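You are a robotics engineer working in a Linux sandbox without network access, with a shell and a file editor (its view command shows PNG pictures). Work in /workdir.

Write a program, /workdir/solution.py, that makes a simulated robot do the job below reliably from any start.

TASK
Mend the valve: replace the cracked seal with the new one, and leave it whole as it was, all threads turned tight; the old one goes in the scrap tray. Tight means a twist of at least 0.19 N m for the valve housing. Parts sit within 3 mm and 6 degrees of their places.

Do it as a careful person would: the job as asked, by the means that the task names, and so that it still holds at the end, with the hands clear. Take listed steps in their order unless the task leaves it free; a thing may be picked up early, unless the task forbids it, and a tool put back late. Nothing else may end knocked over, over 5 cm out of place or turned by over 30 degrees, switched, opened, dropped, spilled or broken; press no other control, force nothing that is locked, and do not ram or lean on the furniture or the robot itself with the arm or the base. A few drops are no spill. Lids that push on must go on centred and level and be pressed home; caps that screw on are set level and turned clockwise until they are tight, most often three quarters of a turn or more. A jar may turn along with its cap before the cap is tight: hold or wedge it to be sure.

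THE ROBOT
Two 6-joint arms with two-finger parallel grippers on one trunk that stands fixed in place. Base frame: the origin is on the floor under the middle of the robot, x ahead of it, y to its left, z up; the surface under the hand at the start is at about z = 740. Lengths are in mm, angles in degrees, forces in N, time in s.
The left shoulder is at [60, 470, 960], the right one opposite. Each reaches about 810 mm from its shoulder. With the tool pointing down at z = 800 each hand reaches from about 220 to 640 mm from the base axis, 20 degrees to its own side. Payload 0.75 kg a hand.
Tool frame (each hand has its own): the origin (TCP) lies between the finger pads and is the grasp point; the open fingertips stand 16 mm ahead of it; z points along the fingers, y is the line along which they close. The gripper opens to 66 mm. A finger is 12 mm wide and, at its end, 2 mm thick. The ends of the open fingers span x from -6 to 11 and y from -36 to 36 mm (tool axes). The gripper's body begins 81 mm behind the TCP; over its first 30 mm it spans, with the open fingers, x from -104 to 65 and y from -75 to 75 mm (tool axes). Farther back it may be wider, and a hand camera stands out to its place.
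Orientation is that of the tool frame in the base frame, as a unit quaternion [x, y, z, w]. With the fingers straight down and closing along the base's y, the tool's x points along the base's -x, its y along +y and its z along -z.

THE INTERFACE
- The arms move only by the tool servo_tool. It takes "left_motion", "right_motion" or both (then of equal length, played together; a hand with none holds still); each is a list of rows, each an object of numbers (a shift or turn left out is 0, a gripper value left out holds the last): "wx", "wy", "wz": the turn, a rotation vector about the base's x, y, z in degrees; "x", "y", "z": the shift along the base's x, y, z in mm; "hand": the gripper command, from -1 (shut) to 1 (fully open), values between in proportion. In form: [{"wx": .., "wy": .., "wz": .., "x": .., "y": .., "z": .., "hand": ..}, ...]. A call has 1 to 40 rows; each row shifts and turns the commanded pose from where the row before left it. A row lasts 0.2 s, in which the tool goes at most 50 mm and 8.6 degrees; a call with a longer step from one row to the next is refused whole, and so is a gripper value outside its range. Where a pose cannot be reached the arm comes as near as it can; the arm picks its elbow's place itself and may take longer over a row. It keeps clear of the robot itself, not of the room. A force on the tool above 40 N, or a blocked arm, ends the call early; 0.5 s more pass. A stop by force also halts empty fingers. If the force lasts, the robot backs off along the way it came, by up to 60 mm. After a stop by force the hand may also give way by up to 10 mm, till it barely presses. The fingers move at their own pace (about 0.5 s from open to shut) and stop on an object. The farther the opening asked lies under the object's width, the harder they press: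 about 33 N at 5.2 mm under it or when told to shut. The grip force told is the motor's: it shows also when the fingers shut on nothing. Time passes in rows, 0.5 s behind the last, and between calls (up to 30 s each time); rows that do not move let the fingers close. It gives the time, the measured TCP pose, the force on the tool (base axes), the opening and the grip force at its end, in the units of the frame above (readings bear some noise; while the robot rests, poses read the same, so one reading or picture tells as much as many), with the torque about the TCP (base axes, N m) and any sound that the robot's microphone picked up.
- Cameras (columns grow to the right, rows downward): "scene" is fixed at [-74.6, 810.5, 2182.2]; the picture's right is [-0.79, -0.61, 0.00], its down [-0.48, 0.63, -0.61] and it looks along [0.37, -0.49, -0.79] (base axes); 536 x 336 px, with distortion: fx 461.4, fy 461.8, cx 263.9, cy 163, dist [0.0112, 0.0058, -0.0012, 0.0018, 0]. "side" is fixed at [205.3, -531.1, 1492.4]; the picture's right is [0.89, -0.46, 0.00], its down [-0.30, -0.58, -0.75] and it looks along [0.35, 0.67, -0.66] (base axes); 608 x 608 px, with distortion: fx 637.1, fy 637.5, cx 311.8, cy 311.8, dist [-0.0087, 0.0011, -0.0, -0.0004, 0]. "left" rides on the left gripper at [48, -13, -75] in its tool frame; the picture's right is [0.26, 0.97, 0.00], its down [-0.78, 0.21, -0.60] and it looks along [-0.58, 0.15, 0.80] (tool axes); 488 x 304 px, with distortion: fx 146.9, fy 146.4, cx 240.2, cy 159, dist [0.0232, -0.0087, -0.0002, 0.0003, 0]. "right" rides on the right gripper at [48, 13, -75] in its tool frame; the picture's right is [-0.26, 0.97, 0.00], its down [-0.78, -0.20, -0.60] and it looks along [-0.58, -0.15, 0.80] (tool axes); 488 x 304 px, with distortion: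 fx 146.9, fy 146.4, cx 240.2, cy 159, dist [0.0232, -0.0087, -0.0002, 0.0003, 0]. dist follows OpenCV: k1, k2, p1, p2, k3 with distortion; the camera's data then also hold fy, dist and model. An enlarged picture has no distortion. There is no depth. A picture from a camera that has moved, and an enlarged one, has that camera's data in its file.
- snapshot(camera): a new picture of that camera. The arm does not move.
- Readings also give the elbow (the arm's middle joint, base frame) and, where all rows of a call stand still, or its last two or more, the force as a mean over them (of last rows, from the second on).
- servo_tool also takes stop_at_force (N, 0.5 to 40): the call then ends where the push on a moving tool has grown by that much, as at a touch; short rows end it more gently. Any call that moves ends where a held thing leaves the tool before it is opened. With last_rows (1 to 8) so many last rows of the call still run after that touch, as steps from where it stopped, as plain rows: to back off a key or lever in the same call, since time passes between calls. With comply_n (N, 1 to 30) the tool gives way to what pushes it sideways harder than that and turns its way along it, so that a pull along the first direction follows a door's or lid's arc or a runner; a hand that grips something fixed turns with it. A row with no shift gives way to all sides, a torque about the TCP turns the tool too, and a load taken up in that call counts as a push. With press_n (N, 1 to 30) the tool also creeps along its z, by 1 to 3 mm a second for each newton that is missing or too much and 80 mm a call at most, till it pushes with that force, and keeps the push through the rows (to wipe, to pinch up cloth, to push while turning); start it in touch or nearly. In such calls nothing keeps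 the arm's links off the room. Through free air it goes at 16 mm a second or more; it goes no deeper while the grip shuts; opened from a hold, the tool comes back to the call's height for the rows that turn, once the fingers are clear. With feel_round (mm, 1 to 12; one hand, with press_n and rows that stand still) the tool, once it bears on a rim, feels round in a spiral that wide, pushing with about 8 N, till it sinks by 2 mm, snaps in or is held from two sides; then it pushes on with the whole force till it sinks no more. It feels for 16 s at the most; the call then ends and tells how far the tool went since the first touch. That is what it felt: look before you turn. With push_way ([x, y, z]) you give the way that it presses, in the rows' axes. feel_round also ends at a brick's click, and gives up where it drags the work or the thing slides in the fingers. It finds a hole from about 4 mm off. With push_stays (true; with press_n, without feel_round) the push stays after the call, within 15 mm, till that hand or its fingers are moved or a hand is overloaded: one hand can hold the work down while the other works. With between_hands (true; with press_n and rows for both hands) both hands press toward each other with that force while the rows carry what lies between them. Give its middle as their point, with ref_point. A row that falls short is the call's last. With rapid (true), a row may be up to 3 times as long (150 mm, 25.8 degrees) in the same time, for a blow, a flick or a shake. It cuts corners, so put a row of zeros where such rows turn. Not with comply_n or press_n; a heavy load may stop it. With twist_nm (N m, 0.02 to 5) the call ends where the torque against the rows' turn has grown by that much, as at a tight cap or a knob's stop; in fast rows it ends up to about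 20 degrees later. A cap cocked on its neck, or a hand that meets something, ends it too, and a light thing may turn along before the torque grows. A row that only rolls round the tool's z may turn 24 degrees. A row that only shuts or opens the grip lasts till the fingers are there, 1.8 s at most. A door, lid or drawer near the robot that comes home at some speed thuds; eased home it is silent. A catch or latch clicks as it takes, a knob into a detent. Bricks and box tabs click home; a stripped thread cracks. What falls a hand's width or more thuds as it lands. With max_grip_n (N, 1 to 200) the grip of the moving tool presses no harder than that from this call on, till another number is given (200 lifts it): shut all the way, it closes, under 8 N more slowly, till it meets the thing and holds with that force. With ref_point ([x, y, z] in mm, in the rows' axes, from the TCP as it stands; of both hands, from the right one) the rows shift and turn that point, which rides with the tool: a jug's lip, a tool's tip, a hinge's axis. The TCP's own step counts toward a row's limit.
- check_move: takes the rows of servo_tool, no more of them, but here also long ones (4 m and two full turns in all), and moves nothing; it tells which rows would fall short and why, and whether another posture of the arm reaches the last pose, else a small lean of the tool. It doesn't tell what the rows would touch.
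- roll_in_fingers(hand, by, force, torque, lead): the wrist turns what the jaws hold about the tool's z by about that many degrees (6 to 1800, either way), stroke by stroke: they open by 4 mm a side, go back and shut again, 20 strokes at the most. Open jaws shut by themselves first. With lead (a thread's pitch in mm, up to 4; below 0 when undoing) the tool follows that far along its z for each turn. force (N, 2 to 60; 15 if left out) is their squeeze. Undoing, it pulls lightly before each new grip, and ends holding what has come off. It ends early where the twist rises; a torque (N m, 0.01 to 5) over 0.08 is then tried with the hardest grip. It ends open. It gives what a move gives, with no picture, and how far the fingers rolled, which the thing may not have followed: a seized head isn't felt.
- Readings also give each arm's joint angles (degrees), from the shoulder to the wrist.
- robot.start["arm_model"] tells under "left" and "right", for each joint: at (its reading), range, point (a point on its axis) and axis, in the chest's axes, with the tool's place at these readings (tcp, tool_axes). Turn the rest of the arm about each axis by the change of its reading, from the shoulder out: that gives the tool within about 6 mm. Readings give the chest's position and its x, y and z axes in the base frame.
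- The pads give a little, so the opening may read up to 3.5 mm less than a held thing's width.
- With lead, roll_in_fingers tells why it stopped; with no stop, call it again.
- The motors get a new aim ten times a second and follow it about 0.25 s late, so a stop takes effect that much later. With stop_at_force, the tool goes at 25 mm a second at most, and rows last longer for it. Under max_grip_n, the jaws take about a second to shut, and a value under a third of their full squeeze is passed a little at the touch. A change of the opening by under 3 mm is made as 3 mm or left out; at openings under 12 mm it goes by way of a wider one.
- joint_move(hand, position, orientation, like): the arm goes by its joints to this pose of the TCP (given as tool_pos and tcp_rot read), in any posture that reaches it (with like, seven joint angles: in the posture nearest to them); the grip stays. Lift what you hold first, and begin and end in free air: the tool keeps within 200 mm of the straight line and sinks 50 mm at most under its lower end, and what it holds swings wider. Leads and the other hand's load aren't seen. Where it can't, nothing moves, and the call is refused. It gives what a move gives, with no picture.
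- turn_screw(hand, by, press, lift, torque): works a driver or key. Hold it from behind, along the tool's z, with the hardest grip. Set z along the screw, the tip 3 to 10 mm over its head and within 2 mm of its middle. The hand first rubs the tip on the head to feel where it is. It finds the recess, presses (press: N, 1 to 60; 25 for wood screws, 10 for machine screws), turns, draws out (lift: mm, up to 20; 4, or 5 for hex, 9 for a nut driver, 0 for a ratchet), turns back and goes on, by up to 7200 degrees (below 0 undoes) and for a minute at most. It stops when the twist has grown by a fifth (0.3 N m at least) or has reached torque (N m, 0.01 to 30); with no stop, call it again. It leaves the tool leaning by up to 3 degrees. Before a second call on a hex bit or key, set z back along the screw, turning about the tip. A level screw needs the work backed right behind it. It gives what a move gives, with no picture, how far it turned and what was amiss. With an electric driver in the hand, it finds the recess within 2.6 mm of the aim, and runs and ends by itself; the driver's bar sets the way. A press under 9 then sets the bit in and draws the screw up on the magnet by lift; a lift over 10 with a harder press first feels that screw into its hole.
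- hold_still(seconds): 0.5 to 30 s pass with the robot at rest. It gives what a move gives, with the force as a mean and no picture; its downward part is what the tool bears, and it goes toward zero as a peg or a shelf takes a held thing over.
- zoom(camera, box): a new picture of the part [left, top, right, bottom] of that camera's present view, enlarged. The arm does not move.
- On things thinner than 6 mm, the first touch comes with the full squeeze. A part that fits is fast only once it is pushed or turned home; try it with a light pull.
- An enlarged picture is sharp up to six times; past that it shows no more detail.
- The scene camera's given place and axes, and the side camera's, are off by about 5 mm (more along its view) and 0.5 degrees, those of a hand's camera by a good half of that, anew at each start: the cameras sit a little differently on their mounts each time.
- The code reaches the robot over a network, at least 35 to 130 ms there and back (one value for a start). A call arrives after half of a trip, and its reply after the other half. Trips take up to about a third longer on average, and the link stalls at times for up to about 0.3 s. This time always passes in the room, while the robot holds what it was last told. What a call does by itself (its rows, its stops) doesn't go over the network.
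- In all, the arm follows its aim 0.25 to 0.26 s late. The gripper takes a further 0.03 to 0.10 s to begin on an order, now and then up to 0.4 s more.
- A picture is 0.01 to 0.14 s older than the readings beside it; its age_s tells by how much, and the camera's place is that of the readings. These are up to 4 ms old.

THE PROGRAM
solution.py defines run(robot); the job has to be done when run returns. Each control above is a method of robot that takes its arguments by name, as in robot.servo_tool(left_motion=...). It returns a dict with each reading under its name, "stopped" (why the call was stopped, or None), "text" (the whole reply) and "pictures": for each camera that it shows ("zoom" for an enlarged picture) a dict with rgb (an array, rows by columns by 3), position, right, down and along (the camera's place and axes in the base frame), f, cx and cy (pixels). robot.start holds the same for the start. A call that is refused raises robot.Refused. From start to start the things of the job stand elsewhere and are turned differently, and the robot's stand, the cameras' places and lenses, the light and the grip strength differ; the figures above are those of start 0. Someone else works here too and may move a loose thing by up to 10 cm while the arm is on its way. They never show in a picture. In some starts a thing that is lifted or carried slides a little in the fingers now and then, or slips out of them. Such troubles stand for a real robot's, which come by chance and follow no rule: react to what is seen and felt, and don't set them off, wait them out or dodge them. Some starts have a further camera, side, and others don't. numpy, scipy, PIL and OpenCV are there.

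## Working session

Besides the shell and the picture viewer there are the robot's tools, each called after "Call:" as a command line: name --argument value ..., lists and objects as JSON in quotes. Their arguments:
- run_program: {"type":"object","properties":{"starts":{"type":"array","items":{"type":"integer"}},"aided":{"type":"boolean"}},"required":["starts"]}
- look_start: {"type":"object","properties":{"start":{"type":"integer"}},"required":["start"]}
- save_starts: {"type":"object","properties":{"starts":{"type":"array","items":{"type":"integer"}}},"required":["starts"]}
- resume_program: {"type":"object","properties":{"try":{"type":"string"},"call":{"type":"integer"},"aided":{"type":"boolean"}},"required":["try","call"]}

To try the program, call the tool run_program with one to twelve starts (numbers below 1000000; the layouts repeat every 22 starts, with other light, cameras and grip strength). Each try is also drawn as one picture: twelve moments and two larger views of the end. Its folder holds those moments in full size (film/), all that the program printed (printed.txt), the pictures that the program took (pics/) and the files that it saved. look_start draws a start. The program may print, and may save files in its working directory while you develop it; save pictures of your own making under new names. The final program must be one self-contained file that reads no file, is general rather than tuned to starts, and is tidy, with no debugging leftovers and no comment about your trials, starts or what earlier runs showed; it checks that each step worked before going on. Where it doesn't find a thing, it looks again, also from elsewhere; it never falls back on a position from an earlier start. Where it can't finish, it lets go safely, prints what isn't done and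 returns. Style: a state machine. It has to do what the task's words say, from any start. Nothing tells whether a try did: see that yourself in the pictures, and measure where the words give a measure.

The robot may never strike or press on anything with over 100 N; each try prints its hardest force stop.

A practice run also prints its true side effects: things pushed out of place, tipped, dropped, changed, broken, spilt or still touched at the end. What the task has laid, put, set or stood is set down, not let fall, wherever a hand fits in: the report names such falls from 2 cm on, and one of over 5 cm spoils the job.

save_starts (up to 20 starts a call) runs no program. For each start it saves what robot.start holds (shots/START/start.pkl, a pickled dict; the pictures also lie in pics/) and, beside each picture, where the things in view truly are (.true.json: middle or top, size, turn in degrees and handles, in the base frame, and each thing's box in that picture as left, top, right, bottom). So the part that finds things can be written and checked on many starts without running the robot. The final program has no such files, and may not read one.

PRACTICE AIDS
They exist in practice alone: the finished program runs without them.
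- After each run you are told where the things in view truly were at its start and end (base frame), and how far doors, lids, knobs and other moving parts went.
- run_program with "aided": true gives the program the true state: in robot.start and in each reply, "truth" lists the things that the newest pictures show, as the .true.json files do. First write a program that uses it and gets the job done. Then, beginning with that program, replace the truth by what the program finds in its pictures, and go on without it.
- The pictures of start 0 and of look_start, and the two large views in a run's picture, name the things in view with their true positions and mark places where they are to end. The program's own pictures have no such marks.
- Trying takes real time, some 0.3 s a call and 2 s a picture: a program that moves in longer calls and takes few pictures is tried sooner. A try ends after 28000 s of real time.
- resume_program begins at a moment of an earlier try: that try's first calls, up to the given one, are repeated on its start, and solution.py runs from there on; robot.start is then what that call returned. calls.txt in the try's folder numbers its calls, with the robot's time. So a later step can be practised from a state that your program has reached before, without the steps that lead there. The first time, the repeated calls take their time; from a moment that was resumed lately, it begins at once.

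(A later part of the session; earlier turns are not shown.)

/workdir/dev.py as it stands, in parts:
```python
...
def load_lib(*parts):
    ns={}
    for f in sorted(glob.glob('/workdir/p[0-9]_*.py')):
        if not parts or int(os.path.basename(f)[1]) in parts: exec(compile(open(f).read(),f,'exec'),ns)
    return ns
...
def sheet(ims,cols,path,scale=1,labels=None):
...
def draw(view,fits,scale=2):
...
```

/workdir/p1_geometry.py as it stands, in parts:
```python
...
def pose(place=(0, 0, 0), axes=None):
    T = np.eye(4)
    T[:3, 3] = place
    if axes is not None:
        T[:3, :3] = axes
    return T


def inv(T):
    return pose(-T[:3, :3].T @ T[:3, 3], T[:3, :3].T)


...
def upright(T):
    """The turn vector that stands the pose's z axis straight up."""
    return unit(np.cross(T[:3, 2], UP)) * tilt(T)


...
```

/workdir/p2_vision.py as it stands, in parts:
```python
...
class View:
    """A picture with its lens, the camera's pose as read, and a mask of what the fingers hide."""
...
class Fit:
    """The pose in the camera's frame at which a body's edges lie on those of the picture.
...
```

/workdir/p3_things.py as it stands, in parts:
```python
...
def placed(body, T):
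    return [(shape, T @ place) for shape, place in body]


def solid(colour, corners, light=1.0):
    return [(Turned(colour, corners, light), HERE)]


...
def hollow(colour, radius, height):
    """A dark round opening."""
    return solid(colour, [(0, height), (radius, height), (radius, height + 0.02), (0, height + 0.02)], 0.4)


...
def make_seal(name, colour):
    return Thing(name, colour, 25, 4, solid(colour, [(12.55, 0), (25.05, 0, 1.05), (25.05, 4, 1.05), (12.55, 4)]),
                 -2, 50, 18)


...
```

```bash
cd /workdir && cat p5_hands.py xlib.py exp.py showlog.py dev.py
```

```text
# ---------------------------------------------------------------- what a hand can do

def stood(T, z=TABLE):
    """The pose set upright at this height."""
    return pose([T[0, 3], T[1, 3], z], turn(upright(T)) @ T[:3, :3])


def turned_about(T, point, vector):
    return pose(point) @ pose(axes=turn(vector)) @ pose(-np.asarray(point, float)) @ T


class Hand(Arm):
    """An arm that sees, takes and lays the things on a table."""

    def __init__(self, robot, side, table):
        super().__init__(robot, side)
        self.table, self.riders = table, []

    @property
    def held(self):
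        return self.riders[0] if self.riders else None

    def heard(self, sound):
        return any(line.startswith("heard") and sound in line for line in self.reply["text"].split("\n"))

    def axes_at(self, point, lean=0.0, twist=0.0):
        """The hand's axes with its camera looking away from the shoulder."""
        return hand_axes(bearing(point - self.shoulder) + twist, lean)

    # Seeing.

    def fit(self, thing, shift, tip, points=None):
        """Looks at a thing that may be off by shift (mm) and tip (degrees), and fits its shape."""
        place = thing.place
        view = self.look(apply(place, thing.corners() * [1 + shift / thing.radius, 1 + shift / thing.radius, 1])
                         if points is None else points)
        eye = inv(view.camera)
        others = [piece for other in self.table.riders + self.riders
                  if other is not thing and np.linalg.norm((other.place - place)[:2, 3]) < 200
                  for piece in placed(other.body(thing), eye @ other.place)]
        spin = tip if isinstance(thing.shapes[0][0], Block) else 0.01
        return view, Fit(view, thing.body(), eye @ place, [shift] * 3 + [tip, tip, spin], others)

    def sight(self, thing, shift=5, tip=1.5, loose=True):
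        """Looks at a thing that stands on the table, and learns from it where it and the hand are."""
        view, fit = self.fit(thing, shift, tip)
        if fit.share < 0.55 or fit.count < 25:
            return False
        self.learn(view, fit, stood(view.camera @ fit.T) if loose else thing.place, loose)
        if loose:
            thing.put(self.table, stood(view.camera @ fit.T))
        return True

    def check_hold(self):
        """Measures how the held thing lies in the fingers."""
        thing = self.held
        for shift, tip in ((3, 4), (8, 12)):
            fit = self.fit(thing, shift, tip)[1]
            if fit.share > 0.5:
                thing.put(self, self.eye @ fit.T)
                return
        raise Trouble(f"the {thing.name} is not in the hand as it should be")

    # Moving.

    def straight(self, goal, speed=120, **options):
        stopped = self.move(goal, speed, **options)
        if stopped:
            raise Trouble(stopped)

    def clear_height(self, a, b):
        """How high the fingertips must be to pass from a to b over all that stands on the table."""
        body = [(45, 0), (65, 35), (120, 85)]
        if self.held:
            body.append((self.held.radius + 8, apply(self.held.place, self.held.corners())[:, 2].min() - self.place[2, 3]))
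        way = a[:2] + np.linspace(0, 1, 40)[:, None] * (b - a)[:2]
        tops = [(np.linalg.norm(way - thing.place[:2, 3], axis=1).min() - thing.radius, thing.corners()[:, 2].max())
                for thing in self.table.riders] + [(0, 5)]
        return TABLE + 15 + max(top - height for far, top in tops for radius, height in body if far < radius)

    def go(self, goal, speed=120):
        """Goes to the goal: up, across and down as far as needed."""
        here = self.place
        height = self.clear_height(here[:3, 3], goal[:3, 3])
        if np.linalg.norm((goal - here)[:2, 3]) > 12:
            if here[2, 3] < height - 3:
                self.straight(raised(here, height - here[2, 3]), min(speed, 60))
            if goal[2, 3] < height - 3:
                self.straight(raised(goal, height - goal[2, 3]), speed)
                speed = min(speed, 60)
        self.straight(goal, speed)

    def carrying(self, place, axes):
        """The hand's pose, with about these axes, that has the held thing on the axis of place."""
        T = pose(axes=axes) @ self.held.offset
        swing = np.cross(T[:3, 2], place[:3, 2])
        R = turn(unit(swing) * np.degrees(np.arcsin(np.linalg.norm(swing))))
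        return pose(place[:3, 3] - R @ T[:3, 3], R @ axes)

    # Taking and laying.

    def jaws(self, width, force=200):
        self.send([self.aim_q] * (3 if width else 8), grip=width, max_grip_n=force)

    def close_on(self, thing, width=None):
        self.jaws(0)
        if not -4 < self.width - (width or thing.width) < 2:
            raise Trouble(f"the fingers missed the {thing.name}")

    def release(self, carrier, place=None):
        thing = self.held
        thing.leave(carrier, thing.place if place is None else place)
        self.jaws(66)

    def lay(self, spot, floor=TABLE):
        """Sets the held thing down on a spot of the table and lets go."""
        thing, axes = self.held, self.axes_at(spot)
        place = pose([*spot[:2], floor])
        self.go(self.carrying(raised(place, 20), axes), 90)
        self.check_hold()
        self.straight(self.carrying(raised(place, 5), axes), 30)
        self.straight(self.carrying(raised(place, -2.5), axes), 15, free=False)
        self.release(self.table, stood(thing.place, floor))
        self.straight(raised(self.place, floor + thing.corners()[:, 2].max() + 15 - self.place[2, 3]), 50)
import pickle, io, sys, copyreg, os
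np.set_printoptions(precision=2,suppress=True,linewidth=200)
LOG=[]; DEV=dict(n=0,quiet=False)
def keep(view,tag,fit=None,**k):
    LOG.append(dict(tag=tag,rgb=view.rgb,f=view.f,c=view.c,dist=view.dist,hidden=view.hidden,camera=view.camera,marks=getattr(fit,'marks',None),good=getattr(fit,'good',None),**k))
def flush(): pickle.dump(LOG,open('log.pkl','wb'))
class Counted:
    def __init__(s,robot): s.r=robot; s.start=robot.start; s.Refused=robot.Refused
    def __getattr__(s,k):
        if k.startswith('__') or k=='r': raise AttributeError(k)
        f=getattr(s.r,k)
        def g(*a,**kw):
            DEV['n']+=1; r=f(*a,**kw)
            if 'truth' in r and r.get('pictures'): DEV['truth']={t['name']:t for t in r['truth'] if 'centre' in t}
            snd=[l for l in r['text'].split('\n') if l.startswith('heard')]
            if snd or r.get('stopped') or 'out of reach' in r['text']: print('   ! call',DEV['n'],k,snd or '',(r.get('stopped') or '')[:90],'REACH' if 'out of reach' in r['text'] else '')
            return r
        return g
NAMES={'piston':'valve piston','new seal':'new seal','cracked seal':'cracked seal','collar':'backing collar','float':'valve float','housing':'valve housing','lid':'housing lid','funnel':'overflow funnel','stand':'seal stand','tray':'scrap tray','valve':'valve housing'}
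def miss(thing,T):
    t=DEV.get('truth',{}).get(NAMES[thing.name])
    if not t: return ''
    return 'err %s tilt %.1f/%d'%((apply(T,[0,0,64 if thing.name=='valve' else thing.height/2])-t['centre']).round(1),tilt(T),t['tilt'])
_fit=Hand.fit
def logged_fit(self,thing,*a,**k):
    view,fit=_fit(self,thing,*a,**k); keep(view,'%s %s %.2f'%(self.side[0],thing.name,fit.share),fit,T=fit.T)
    if not DEV['quiet']: print('   #%d %s fit %s %.2f n%d'%(len(LOG)-1,self.side[0],thing.name,fit.share,fit.count),gap(view.camera@fit.T,thing.place).round(1)[:5],miss(thing,view.camera@fit.T))
    return view,fit
Hand.fit=logged_fit
def tr(a,*names):
    T={t['name']:t for t in a.robot.snapshot(camera=a.side)['truth'] if 'centre' in t}
    return ' '.join('%s%s/%d/y%d'%(n,np.array(t['centre']).astype(int),t['tilt'],t['yaw']) for n in names for k,t in T.items() if k.endswith(n))
def F(a): return np.array(a.reply[a.side+'_wrist_force'])
def status(a,tag=''):
    H=a.place; print(tag,'t',a.reply['t'],H[:3,3].round(1),'q',a.q.round(),'F',F(a),'M',a.reply[a.side+'_moment'],'w',a.width)
def snap(a,tag,pts=None): keep(a.look(pts),tag)
class P(pickle.Pickler):
    def persistent_id(s,o):
        if isinstance(o,Counted): return 'robot'
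        if isinstance(o,type) and globals().get(o.__name__) is o and o.__module__==Hand.__module__: return o.__name__
def save(name,obj):
    f=io.BytesIO(); P(f).dump((obj,DEV['n'])); open(name+'.pkl','wb').write(f.getvalue()); print('saved',name,'at call',DEV['n'])
def restore(robot,path):
    u=pickle.Unpickler(open('/workdir/runs/'+path+'.pkl','rb')); c=Counted(robot); u.persistent_load=lambda k: c if k=='robot' else globals()[k]
    obj,DEV['n']=u.load(); return obj
def run(robot):
    try: test(robot)
    finally: flush()
class J: pass
def setup(robot):
    j=J(); robot=Counted(robot)
    j.table=Thing('table','table',0,0,[]); j.L=Hand(robot,'left',j.table); j.R=Hand(robot,'right',j.table)
    j.valve,j.stand,j.tray,j.housing,j.piston,j.collar,j.float,j.lid,j.funnel=make_valve(),make_stand(),make_tray(),make_housing(),make_piston(),make_collar(),make_float(),make_lid(),make_funnel()
    j.old,j.new=make_seal('cracked seal','black'),make_seal('new seal','red')
    T={t['name']:t for t in robot.start['truth'] if 'centre' in t}
    for t in (j.valve,j.stand,j.tray): t.put(j.table,pose([*T[NAMES[t.name]]['centre'][:2],TABLE]))
    j.housing.put(j.valve,pose([0,0,26])); j.piston.put(j.valve,pose([0,0,29])); j.lid.put(j.valve,pose([0,0,96])); j.new.put(j.stand,pose([0,0,20]))
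    for t in (j.old,j.collar,j.float,j.funnel): t.put(j.piston,pose([0,0,t.seat]))
    return j
def test(robot):
    j=restore(robot,'046_start3/tube'); L,R=j.L,j.R; V=j.valve.place[:3,3]
    at=lambda off,yaw=0,lean=0: pose(V+off,hand_axes(yaw,lean))
    j.piston.leave(L,j.piston.place); j.lid.put(j.piston,pose([0,0,62]))
    print(L.shove(at([0,0,205]),UP,25,3),F(L),tr(L,'piston','lid','float','cracked seal','housing'))
    M=np.array([400,60,TABLE+150]); L.go(L.carrying(pose(M),L.axes_at(M)),80); status(L); print(tr(L,'piston','lid','float','cracked seal'))
    d=unit((M-R.shoulder)*[1,1,0]); A=R.axes_at(M,105); status(R)
    save('meet',j)
    for P,lean in ((M-110*d+[0,0,10],105),(M-110*d+[0,0,50],105),(np.array([520,-150,960.]),105),(np.array([520,-150,960.]),80),(np.array([440,-200,960.]),70)):
        G=pose(P,R.axes_at(P,lean)); print(P,lean,R.joints_for(G,np.array([45,20,130,0,-70,0.])))
        try: R.swing(G,np.array([45,20,130,0,-70,0.])); break
        except robot.Refused as e: print(e)
    status(R); R.straight(pose(M-110*d+[0,0,20],A)); status(R)
    for back in (90,60,35):
        R.straight(pose(j.piston.place[:3,3]-back*d+[0,0,7],A)); v,f=R.fit(j.piston,15,3); status(R)
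from dev import *
d=sys.argv[1] if len(sys.argv)>1 and sys.argv[1]!='-' else sorted(glob.glob('runs/*'))[-1]
if not os.path.isdir(d): d=sorted(glob.glob('runs/'+d+'*'))[-1]
L=pickle.load(open(d+'/log.pkl','rb'))
idx=eval(sys.argv[2]) if len(sys.argv)>2 else range(len(L))
idx=list(range(len(L)))[idx] if isinstance(idx,slice) else list(idx)
print(d,len(L))
def im(e):
    i=e['rgb'].copy()
    if e.get('marks') is not None and len(sys.argv)<4:
        for u,g in zip(e['marks'],e['good']): cv2.circle(i,tuple(int(v) for v in np.clip(u,-999,999)*16),16,(255,0,255) if g else (255,255,0),-1,cv2.LINE_AA,4)
    return i
sheet([im(L[i]) for i in idx],3,'pics/a.png',1,['%d %s'%(i,L[i]['tag']) for i in idx])
import numpy as np, cv2, json, pickle, glob, sys, os, time
np.set_printoptions(precision=2,suppress=True,linewidth=200)
def load_lib(*parts):
    ns={}
    for f in sorted(glob.glob('/workdir/p[0-9]_*.py')):
        if not parts or int(os.path.basename(f)[1]) in parts: exec(compile(open(f).read(),f,'exec'),ns)
    return ns
def load_pic(path):
    d=json.load(open(path[:-4]+'.json'))
    d['rgb']=cv2.imread(path)[:,:,::-1].copy()
    return d
def sheet(ims,cols,path,scale=1,labels=None):
    h=max(i.shape[0] for i in ims);w=max(i.shape[1] for i in ims)
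    out=np.zeros(((len(ims)+cols-1)//cols*h,cols*w,3),np.uint8)
    for k,i in enumerate(ims):
        i=np.ascontiguousarray(i)
        if labels: i=i.copy(); cv2.putText(i,str(labels[k]),(4,16),0,0.55,(255,255,0),1,cv2.LINE_AA)
        out[k//cols*h:k//cols*h+i.shape[0],k%cols*w:k%cols*w+i.shape[1]]=i
    if scale!=1: out=cv2.resize(out,None,fx=scale,fy=scale,interpolation=cv2.INTER_AREA if scale<1 else cv2.INTER_CUBIC)
    cv2.imwrite(path,out[:,:,::-1])
def draw(view,fits,scale=2):
    im=cv2.resize(view.rgb,None,fx=scale,fy=scale,interpolation=cv2.INTER_CUBIC)
    if view.hidden.any():
        cs,_=cv2.findContours(cv2.resize(view.hidden,None,fx=scale,fy=scale,interpolation=cv2.INTER_NEAREST),cv2.RETR_LIST,cv2.CHAIN_APPROX_NONE); cv2.drawContours(im,cs,-1,(0,200,200),1)
    for f in fits if isinstance(fits,list) else [fits]:
        if f is None or not hasattr(f,'marks'): continue
        for u,g in zip(f.marks,f.good):
            cv2.circle(im,tuple(int(v) for v in ((u+.5)*scale-.5)*16),14,(255,0,255) if g else (255,255,0),-1,cv2.LINE_AA,4)
    return im
```

```bash
cd /workdir && python3 showlog.py 048 "slice(-3,None)" && ls runs | tail -5 && cat runs/048_start3/printed.txt | tail -30
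```

```text
runs/048_start3 3
044_start3
045_start3
046_start3
047_start3
048_start3
   ! call 52 servo_tool ['heard: pop']  
-0.35633193727471735 [-0.5 -0.8 -1.8] piston[521 310 910]/0/y-90 lid[521 309 928]/0/y-90 cracked seal[521 310 877]/0/y-90 housing[520 310 804]/0/y-90
 t 128.1 [400.3  61.4 979.4] q [51. 40. 42. -1. 97.  4.] F [-6.5  9.8 -7.1] M [-0.18, -0.04, -0.06] w 22.9
piston[400  61 944]/0/y-141 lid[399  60 961]/0/y-140 cracked seal[400  60 910]/0/y-140
 t 70.2 [ 327.4 -280.6  968.3] q [ 34.  -3. 108.   2.  75.  -1.] F [-7.1 -4.5 -3.8] M [0.26, -0.25, -0.02] w 65.9
saved meet at call 81
[340.6  -32.59 900.  ] 105 [ 57.32  42.47 125.27   0.01 -92.69  -0.05]
it found no way there; nothing moved
[340.6  -32.59 940.  ] 105 [ 57.32  34.45 127.82   0.01 -87.23  -0.05]
it found no way there; nothing moved
[ 520. -150.  960.] 105 [ 34.83  33.81 119.57   0.01 -78.34  -0.05]
it found no way there; nothing moved
[ 520. -150.  960.] 80 [ 34.83  18.17 120.47   0.02 -38.59  -0.06]
 t 131.8 [ 522.5 -149.2  947.2] q [ 36.  20. 120.   3. -40.  -2.] F [2.5 1.4 5.6] M [-0.23, 0.34, -0.05] w 65.9
 t 135.7 [336.7 -34.8 899.7] q [ 58.  42. 127.   0. -92.   0.] F [-1.6 -1.7 -0.9] M [-0.14, 0.03, 0.06] w 65.9
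   #0 r fit piston 0.42 n137 [13.3 -6.3 -2.4 -2.4 -2.9] err [11.  -2.6 -3.7] tilt 3.9/0
 t 137.6 [352.6 -13.7 899.4] q [ 57.  44. 120.   0. -89.  -0.] F [-0.8 -3.2  2.2] M [-0.36, 0.23, 0.06] w 65.9
   #1 r fit piston 0.34 n117 [ 9.1 -7.8 -3.4 -0.9 -4. ] err [ 5.8 -5.5 -4.8] tilt 4.2/0
 t 140.0 [368.1  10.4 894.2] q [ 57.  46. 114.   0. -84.  -0.] F [-1.4 -1.8 -0.2] M [-0.23, 0.2, -0.04] w 65.9
   #2 r fit piston 0.41 n129 [10.7 -6.  -1.3 -2.2 -3.3] err [ 8.1 -2.5 -2.6] tilt 4.1/0
 t 142.3 [382.4  32.  896.1] q [ 57.  48. 108.   0. -80.  -0.] F [ 0.  -0.2 -3.3] M [0.31, -0.24, -0.02] w 65.9
```

View /workdir/pics/a.png

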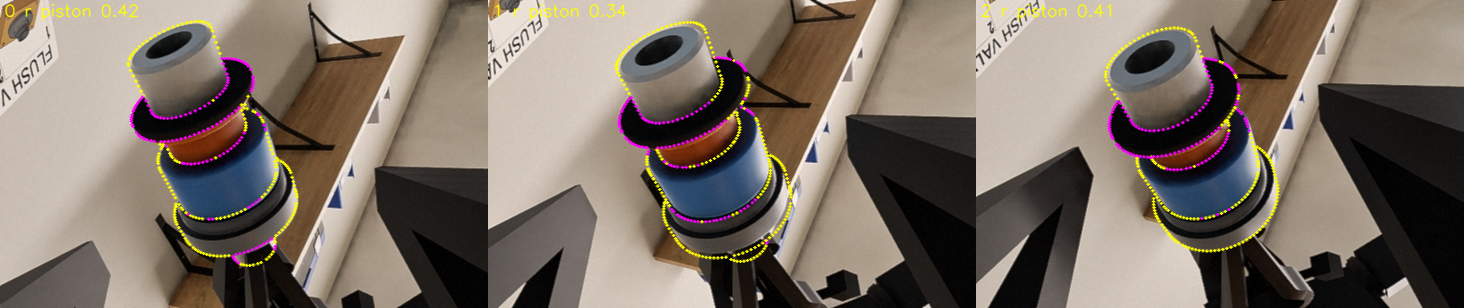

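```bash
cd /workdir && cat > an15.py <<'E'
from dev import *
globals().update(load_lib())
L=pickle.load(open('runs/048_start3/log.pkl','rb'))
def V(e):
    c=e['camera']; v=View(dict(rgb=e['rgb'],f=e['f'][0],fy=e['f'][1],cx=e['c'][0],cy=e['c'][1],dist=e['dist'],position=c[:3,3],right=c[:3,0],down=c[:3,1],along=c[:3,2])); v.hidden=e['hidden']; return v
body=hollow('black',9,-0.05)+solid('table',[(0,0),(16.1,0,1),(16.1,18),(0,18)])+placed(make_seal('','black').shapes,pose([0,0,18]))
ims=[]
for e in L:
    v=V(e)
    for g in ([0,0,0],[10,5,-5],[-5,-8,6]):
        f=Fit(v,body,inv(v.camera)@pose(np.array([400,61,891.])+g),[15,15,15,3,3,.01]); T=v.camera@f.T
        print(f.share,f.count,T[:3,3],upright(T),np.sqrt(np.diag(np.linalg.inv(f.info))))
    ims.append(draw(v,f,2)[:400,150:750])
sheet(ims,3,'pics/a.png')
E
python3 an15.py
```

```text
0.917910447761194 123 [414.32  55.7  888.89] [ 2.8   2.72 -0.  ] [0.05 0.1  0.19 0.14 0.09 0.06]
0.917910447761194 123 [414.33  55.71 888.89] [ 2.81  2.71 -0.  ] [0.05 0.1  0.19 0.14 0.09 0.06]
0.3770491803278688 46 [418.25  64.37 910.93] [ 1.68  6.48 -0.  ] [0.1  0.18 0.48 0.44 0.2  0.15]
0.9097222222222222 131 [412.82  56.13 889.88] [ 2.68  2.43 -0.  ] [0.04 0.07 0.16 0.15 0.09 0.08]
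0.9097222222222222 131 [412.82  56.13 889.88] [ 2.68  2.43 -0.  ] [0.04 0.07 0.16 0.15 0.09 0.08]
0.30319148936170215 57 [385.89  31.4  876.09] [-3.78 -1.41  0.  ] [0.05 0.09 0.25 0.36 0.18 0.09]
0.8758169934640523 134 [411.64  55.94 890.25] [ 2.77  2.34 -0.  ] [0.04 0.04 0.13 0.15 0.09 0.07]
0.8823529411764706 135 [411.64  55.94 890.25] [ 2.77  2.34 -0.  ] [0.04 0.04 0.13 0.15 0.09 0.07]
0.22167487684729065 45 [384.06  40.35 875.43] [-1.55 -5.41  0.  ] [0.06 0.06 0.15 0.27 0.15 0.08]
```

View /workdir/pics/a.png

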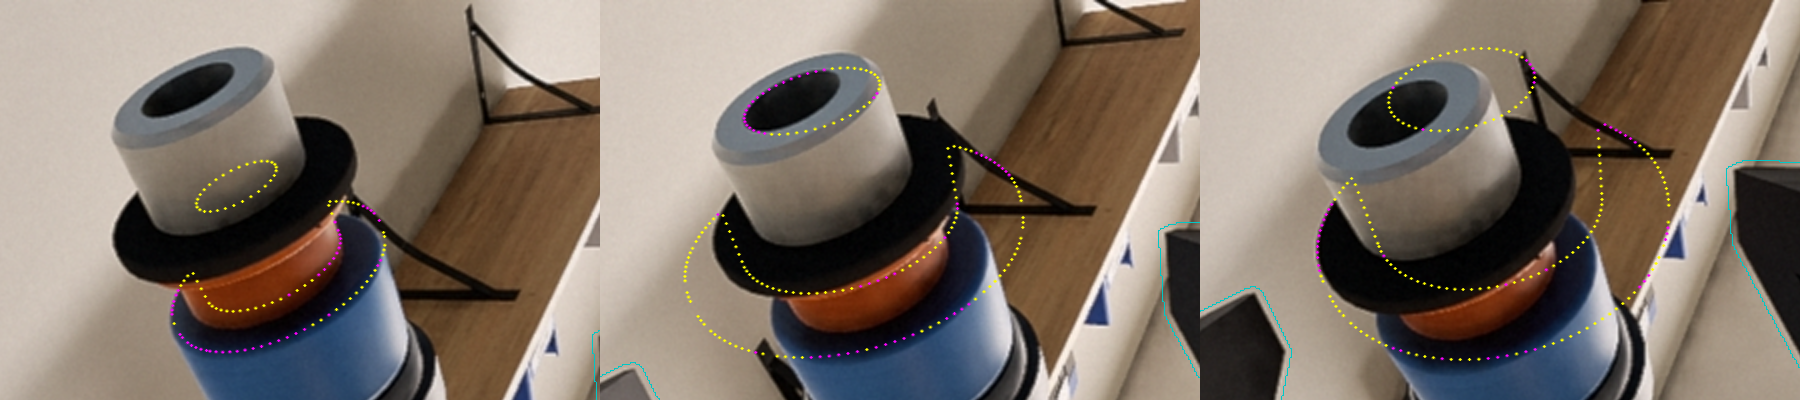

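```bash
cd /workdir && ls runs/046_start3 old && sed -n '/^def test/,$p' runs/046_start3/solution.py 2>/dev/null; cat runs/046_start3/printed.txt | head -40; python3 - <<'E'
import json,glob
for s in range(22):
    T={}
    for f in glob.glob(f'shots/{s}/pics/*.true.json'):
        d=json.load(open(f))
        for t in (d if isinstance(d,list) else d.get('things',[])):
            if 'centre' in t: T[t['name']]=t
    g=lambda n:[round(v) for v in T[n]['centre'][:2]] if n in T else None
    print(s,g('valve housing'),g('seal stand'),g('scrap tray'),g('leaflet'),T.get('leaflet',{}).get('yaw'),T.get('leaflet',{}).get('size'))
E
```

```text
old:
p1_geometry.py
p2_vision.py
p3_things.py
p4_arm.py
xlib.py

runs/046_start3:
calls.txt
film
film.png
log.pkl
pics
printed.txt
solution.py
tube.pkl
def test(robot):
    j=setup(robot); L,R=j.L,j.R; V=j.valve.place[:3,3]
    at=lambda off,yaw=0,lean=0: pose(V+off,hand_axes(yaw,lean))
    L.straight(at([-50,0,220])); print(L.find_fingers()); L.sight(j.valve,20,5,False)
    for off,yaw,lean in (([-90,90,130],-40,0),([-80,-50,160],30,15),([0,0,190],0,0)):
        L.straight(at(off,yaw,lean)); L.sight(j.valve,loose=False)
    L.settle(at([0,0,175])); L.straight(at([0,0,148]),30); L.close_on(j.funnel)
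    H=L.place; q=L.q
    for z in np.arange(1,40,1.0):
        qn=L.joints_for(raised(turned_about(H,V+[0,0,135],[3,0,0]),z),q); L.send([L.command(qn,np.sign(qn-q)*(abs(qn-q)>.03))]*2); q=qn
        if L.heard('pop'): break
    j.funnel.put(L,inv(H)@j.funnel.place); L.straight(at([0,0,180]),30,free=False); L.check_hold()
    L.lay(V+[-150,130,0]); L.sight(j.funnel)
    R.straight(pose([330,-280,960],R.axes_at(np.array([330,-280,0.])))); print(R.find_fingers())
    L.go(at([0,0,160])); L.sight(j.valve,loose=False); L.settle(at([0,0,145])); L.straight(at([0,0,117]),30); L.settle(at([0,0,117])); L.close_on(j.piston)
    save('tube',j)
    j.piston.leave(L,j.piston.place); j.lid.put(j.piston,pose([0,0,62]))
    for z in (125,135,150,170,205):
        print(z,L.shove(at([0,0,z]),UP,25,2.5),F(L),tr(L,'piston','lid','float','cracked seal','housing'))
    L.check_hold()
    M=np.array([400,60,TABLE+150]); L.go(L.carrying(pose(M),L.axes_at(M)),80); L.check_hold(); status(L); print(tr(L,'piston','lid','float','cracked seal'))
    save('meet',j)
True
   #0 l fit valve 0.94 n345 [ 5.8  5.8  0.1  1.  -1.2] err [4.5 4.7 0. ] tilt 1.5/0
   #1 l fit valve 0.91 n319 [0.9 0.3 0.5 0.5 0.1] err [ 1.1 -0.3  0.5] tilt 0.5/0
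   #2 l fit valve 0.87 n304 [-0.3 -0.4 -0.3 -0.3  0.2] err [-0.1 -0.1 -0.3] tilt 0.3/0
   #3 l fit valve 0.97 n342 [-0.2 -0.3 -0.2 -0.  -0.2] err [-0.3 -0.3 -0.2] tilt 0.2/0
   ! call 27 servo_tool ['heard: pop']  
   #4 l fit funnel 0.86 n208 [-0.6 -0.4  1.5 -0.7  0.7] err [-0.7 -0.1  1.2] tilt 1.2/1
   #5 l fit funnel 0.86 n207 [0.4 0.4 0.2 0.  0. ] err [-1.5 -0.6  0.8] tilt 0.7/0
   #6 l fit funnel 0.94 n273 [ 0.3  0.5 -0.4 -0.1  0.1] err [-1.6  0.1 -0.4] tilt 0.1/0
True
   #7 l fit valve 0.96 n319 [-0.2  0.  -0.1  0.2  0. ] err [-0.2 -0.1 -0.1] tilt 0.2/0
saved tube at call 46
   ! call 53 servo_tool ['heard: pop']  
125 -5.112911213946973 [-10.2   3.1  -4.5] piston[521 310 835]/0/y-90 lid[520 309 853]/0/y-90 cracked seal[521 310 802]/0/y-90 housing[520 310 804]/0/y-90
135 -0.2949678452554281 [-7.   3.7 -3.2] piston[521 309 840]/0/y-90 lid[520 308 858]/0/y-90 cracked seal[521 309 807]/0/y-90 housing[520 310 804]/0/y-90
150 -0.09539454288108118 [-1.3 -0.1 -2.3] piston[520 309 855]/0/y-90 lid[519 308 872]/0/y-89 cracked seal[520 309 822]/0/y-90 housing[520 310 804]/0/y-90
170 -3.3036748867158394 [ 0.1  0.2 -1.3] piston[523 309 878]/0/y-90 lid[522 308 896]/0/y-90 cracked seal[523 309 845]/0/y-90 housing[520 310 804]/0/y-90
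205 -2.309681975182343 [ 5.  -1.5 -0.4] piston[520 310 912]/0/y-90 lid[519 309 930]/0/y-90 cracked seal[520 310 879]/0/y-90 housing[520 310 804]/0/y-90
   #8 l fit piston 0.61 n149 [-2.9 -1.7  1.1 -1.   1.4] err [-1.2 -0.6  0.8] tilt 1.6/0
   #9 l fit piston 0.67 n134 [-2.9 -1.7  1.1 -1.   1.4] err [-1.3 -0.6  0.8] tilt 1.6/0
Traceback (most recent call last):
  File "solution.py", line 918, in run
    try: test(robot)
         ~~~~^^^^^^^
  File "solution.py", line 950, in test
    L.check_hold()
    ~~~~~~~~~~~~^^
  File "solution.py", line 809, in check_hold
    raise Trouble(f"the {thing.name} is not in the hand as it should be")
<run_path>.Trouble: the piston is not in the hand as it should be
0 [570, 260] [489, 21] [570, -230] None None None
1 [520, 310] [532, 38] [520, -180] None None None
2 [470, 210] [435, -18] [470, -280] [675, 166] -77.0 [420.0, 193.0, 265.0]
3 [520, 310] [368, 131] [520, -180] None None None
4 [520, 310] [493, 149] [520, -180] None None None
5 [570, 310] [438, 92] [570, -180] None None None
6 [470, 310] [427, 78] [470, -180] None None None
7 [570, 260] [466, -18] [570, -230] [741, -8] -91.0 [420.0, 193.0, 265.0]
8 [570, 310] [420, 139] [570, -180] None None None
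9 [520, 360] [435, 167] [520, -130] None None None
10 [470, 310] None [470, -180] None None None
11 [520, 310] [523, 87] [520, -180] None None None
12 [520, 260] [519, -58] [520, -230] None None None
13 [470, 310] None [470, -180] None None None
14 [520, 260] [463, 38] [520, -230] None None None
15 [570, 310] [603, 35] None None None None
16 [520, 210] [498, -105] None None None None
17 [520, 310] [543, -11] [520, -180] None None None
18 [520, 310] [491, 124] [520, -180] None None None
19 [470, 260] [485, 89] [470, -230] None None None
20 [470, 260] [448, 4] [470, -230] [726, 51] -97.0 [420.0, 193.0, 265.0]
21 [520, 210] [424, -82] [520, -280] [716, -1] -85.0 [420.0, 193.0, 265.0]
```

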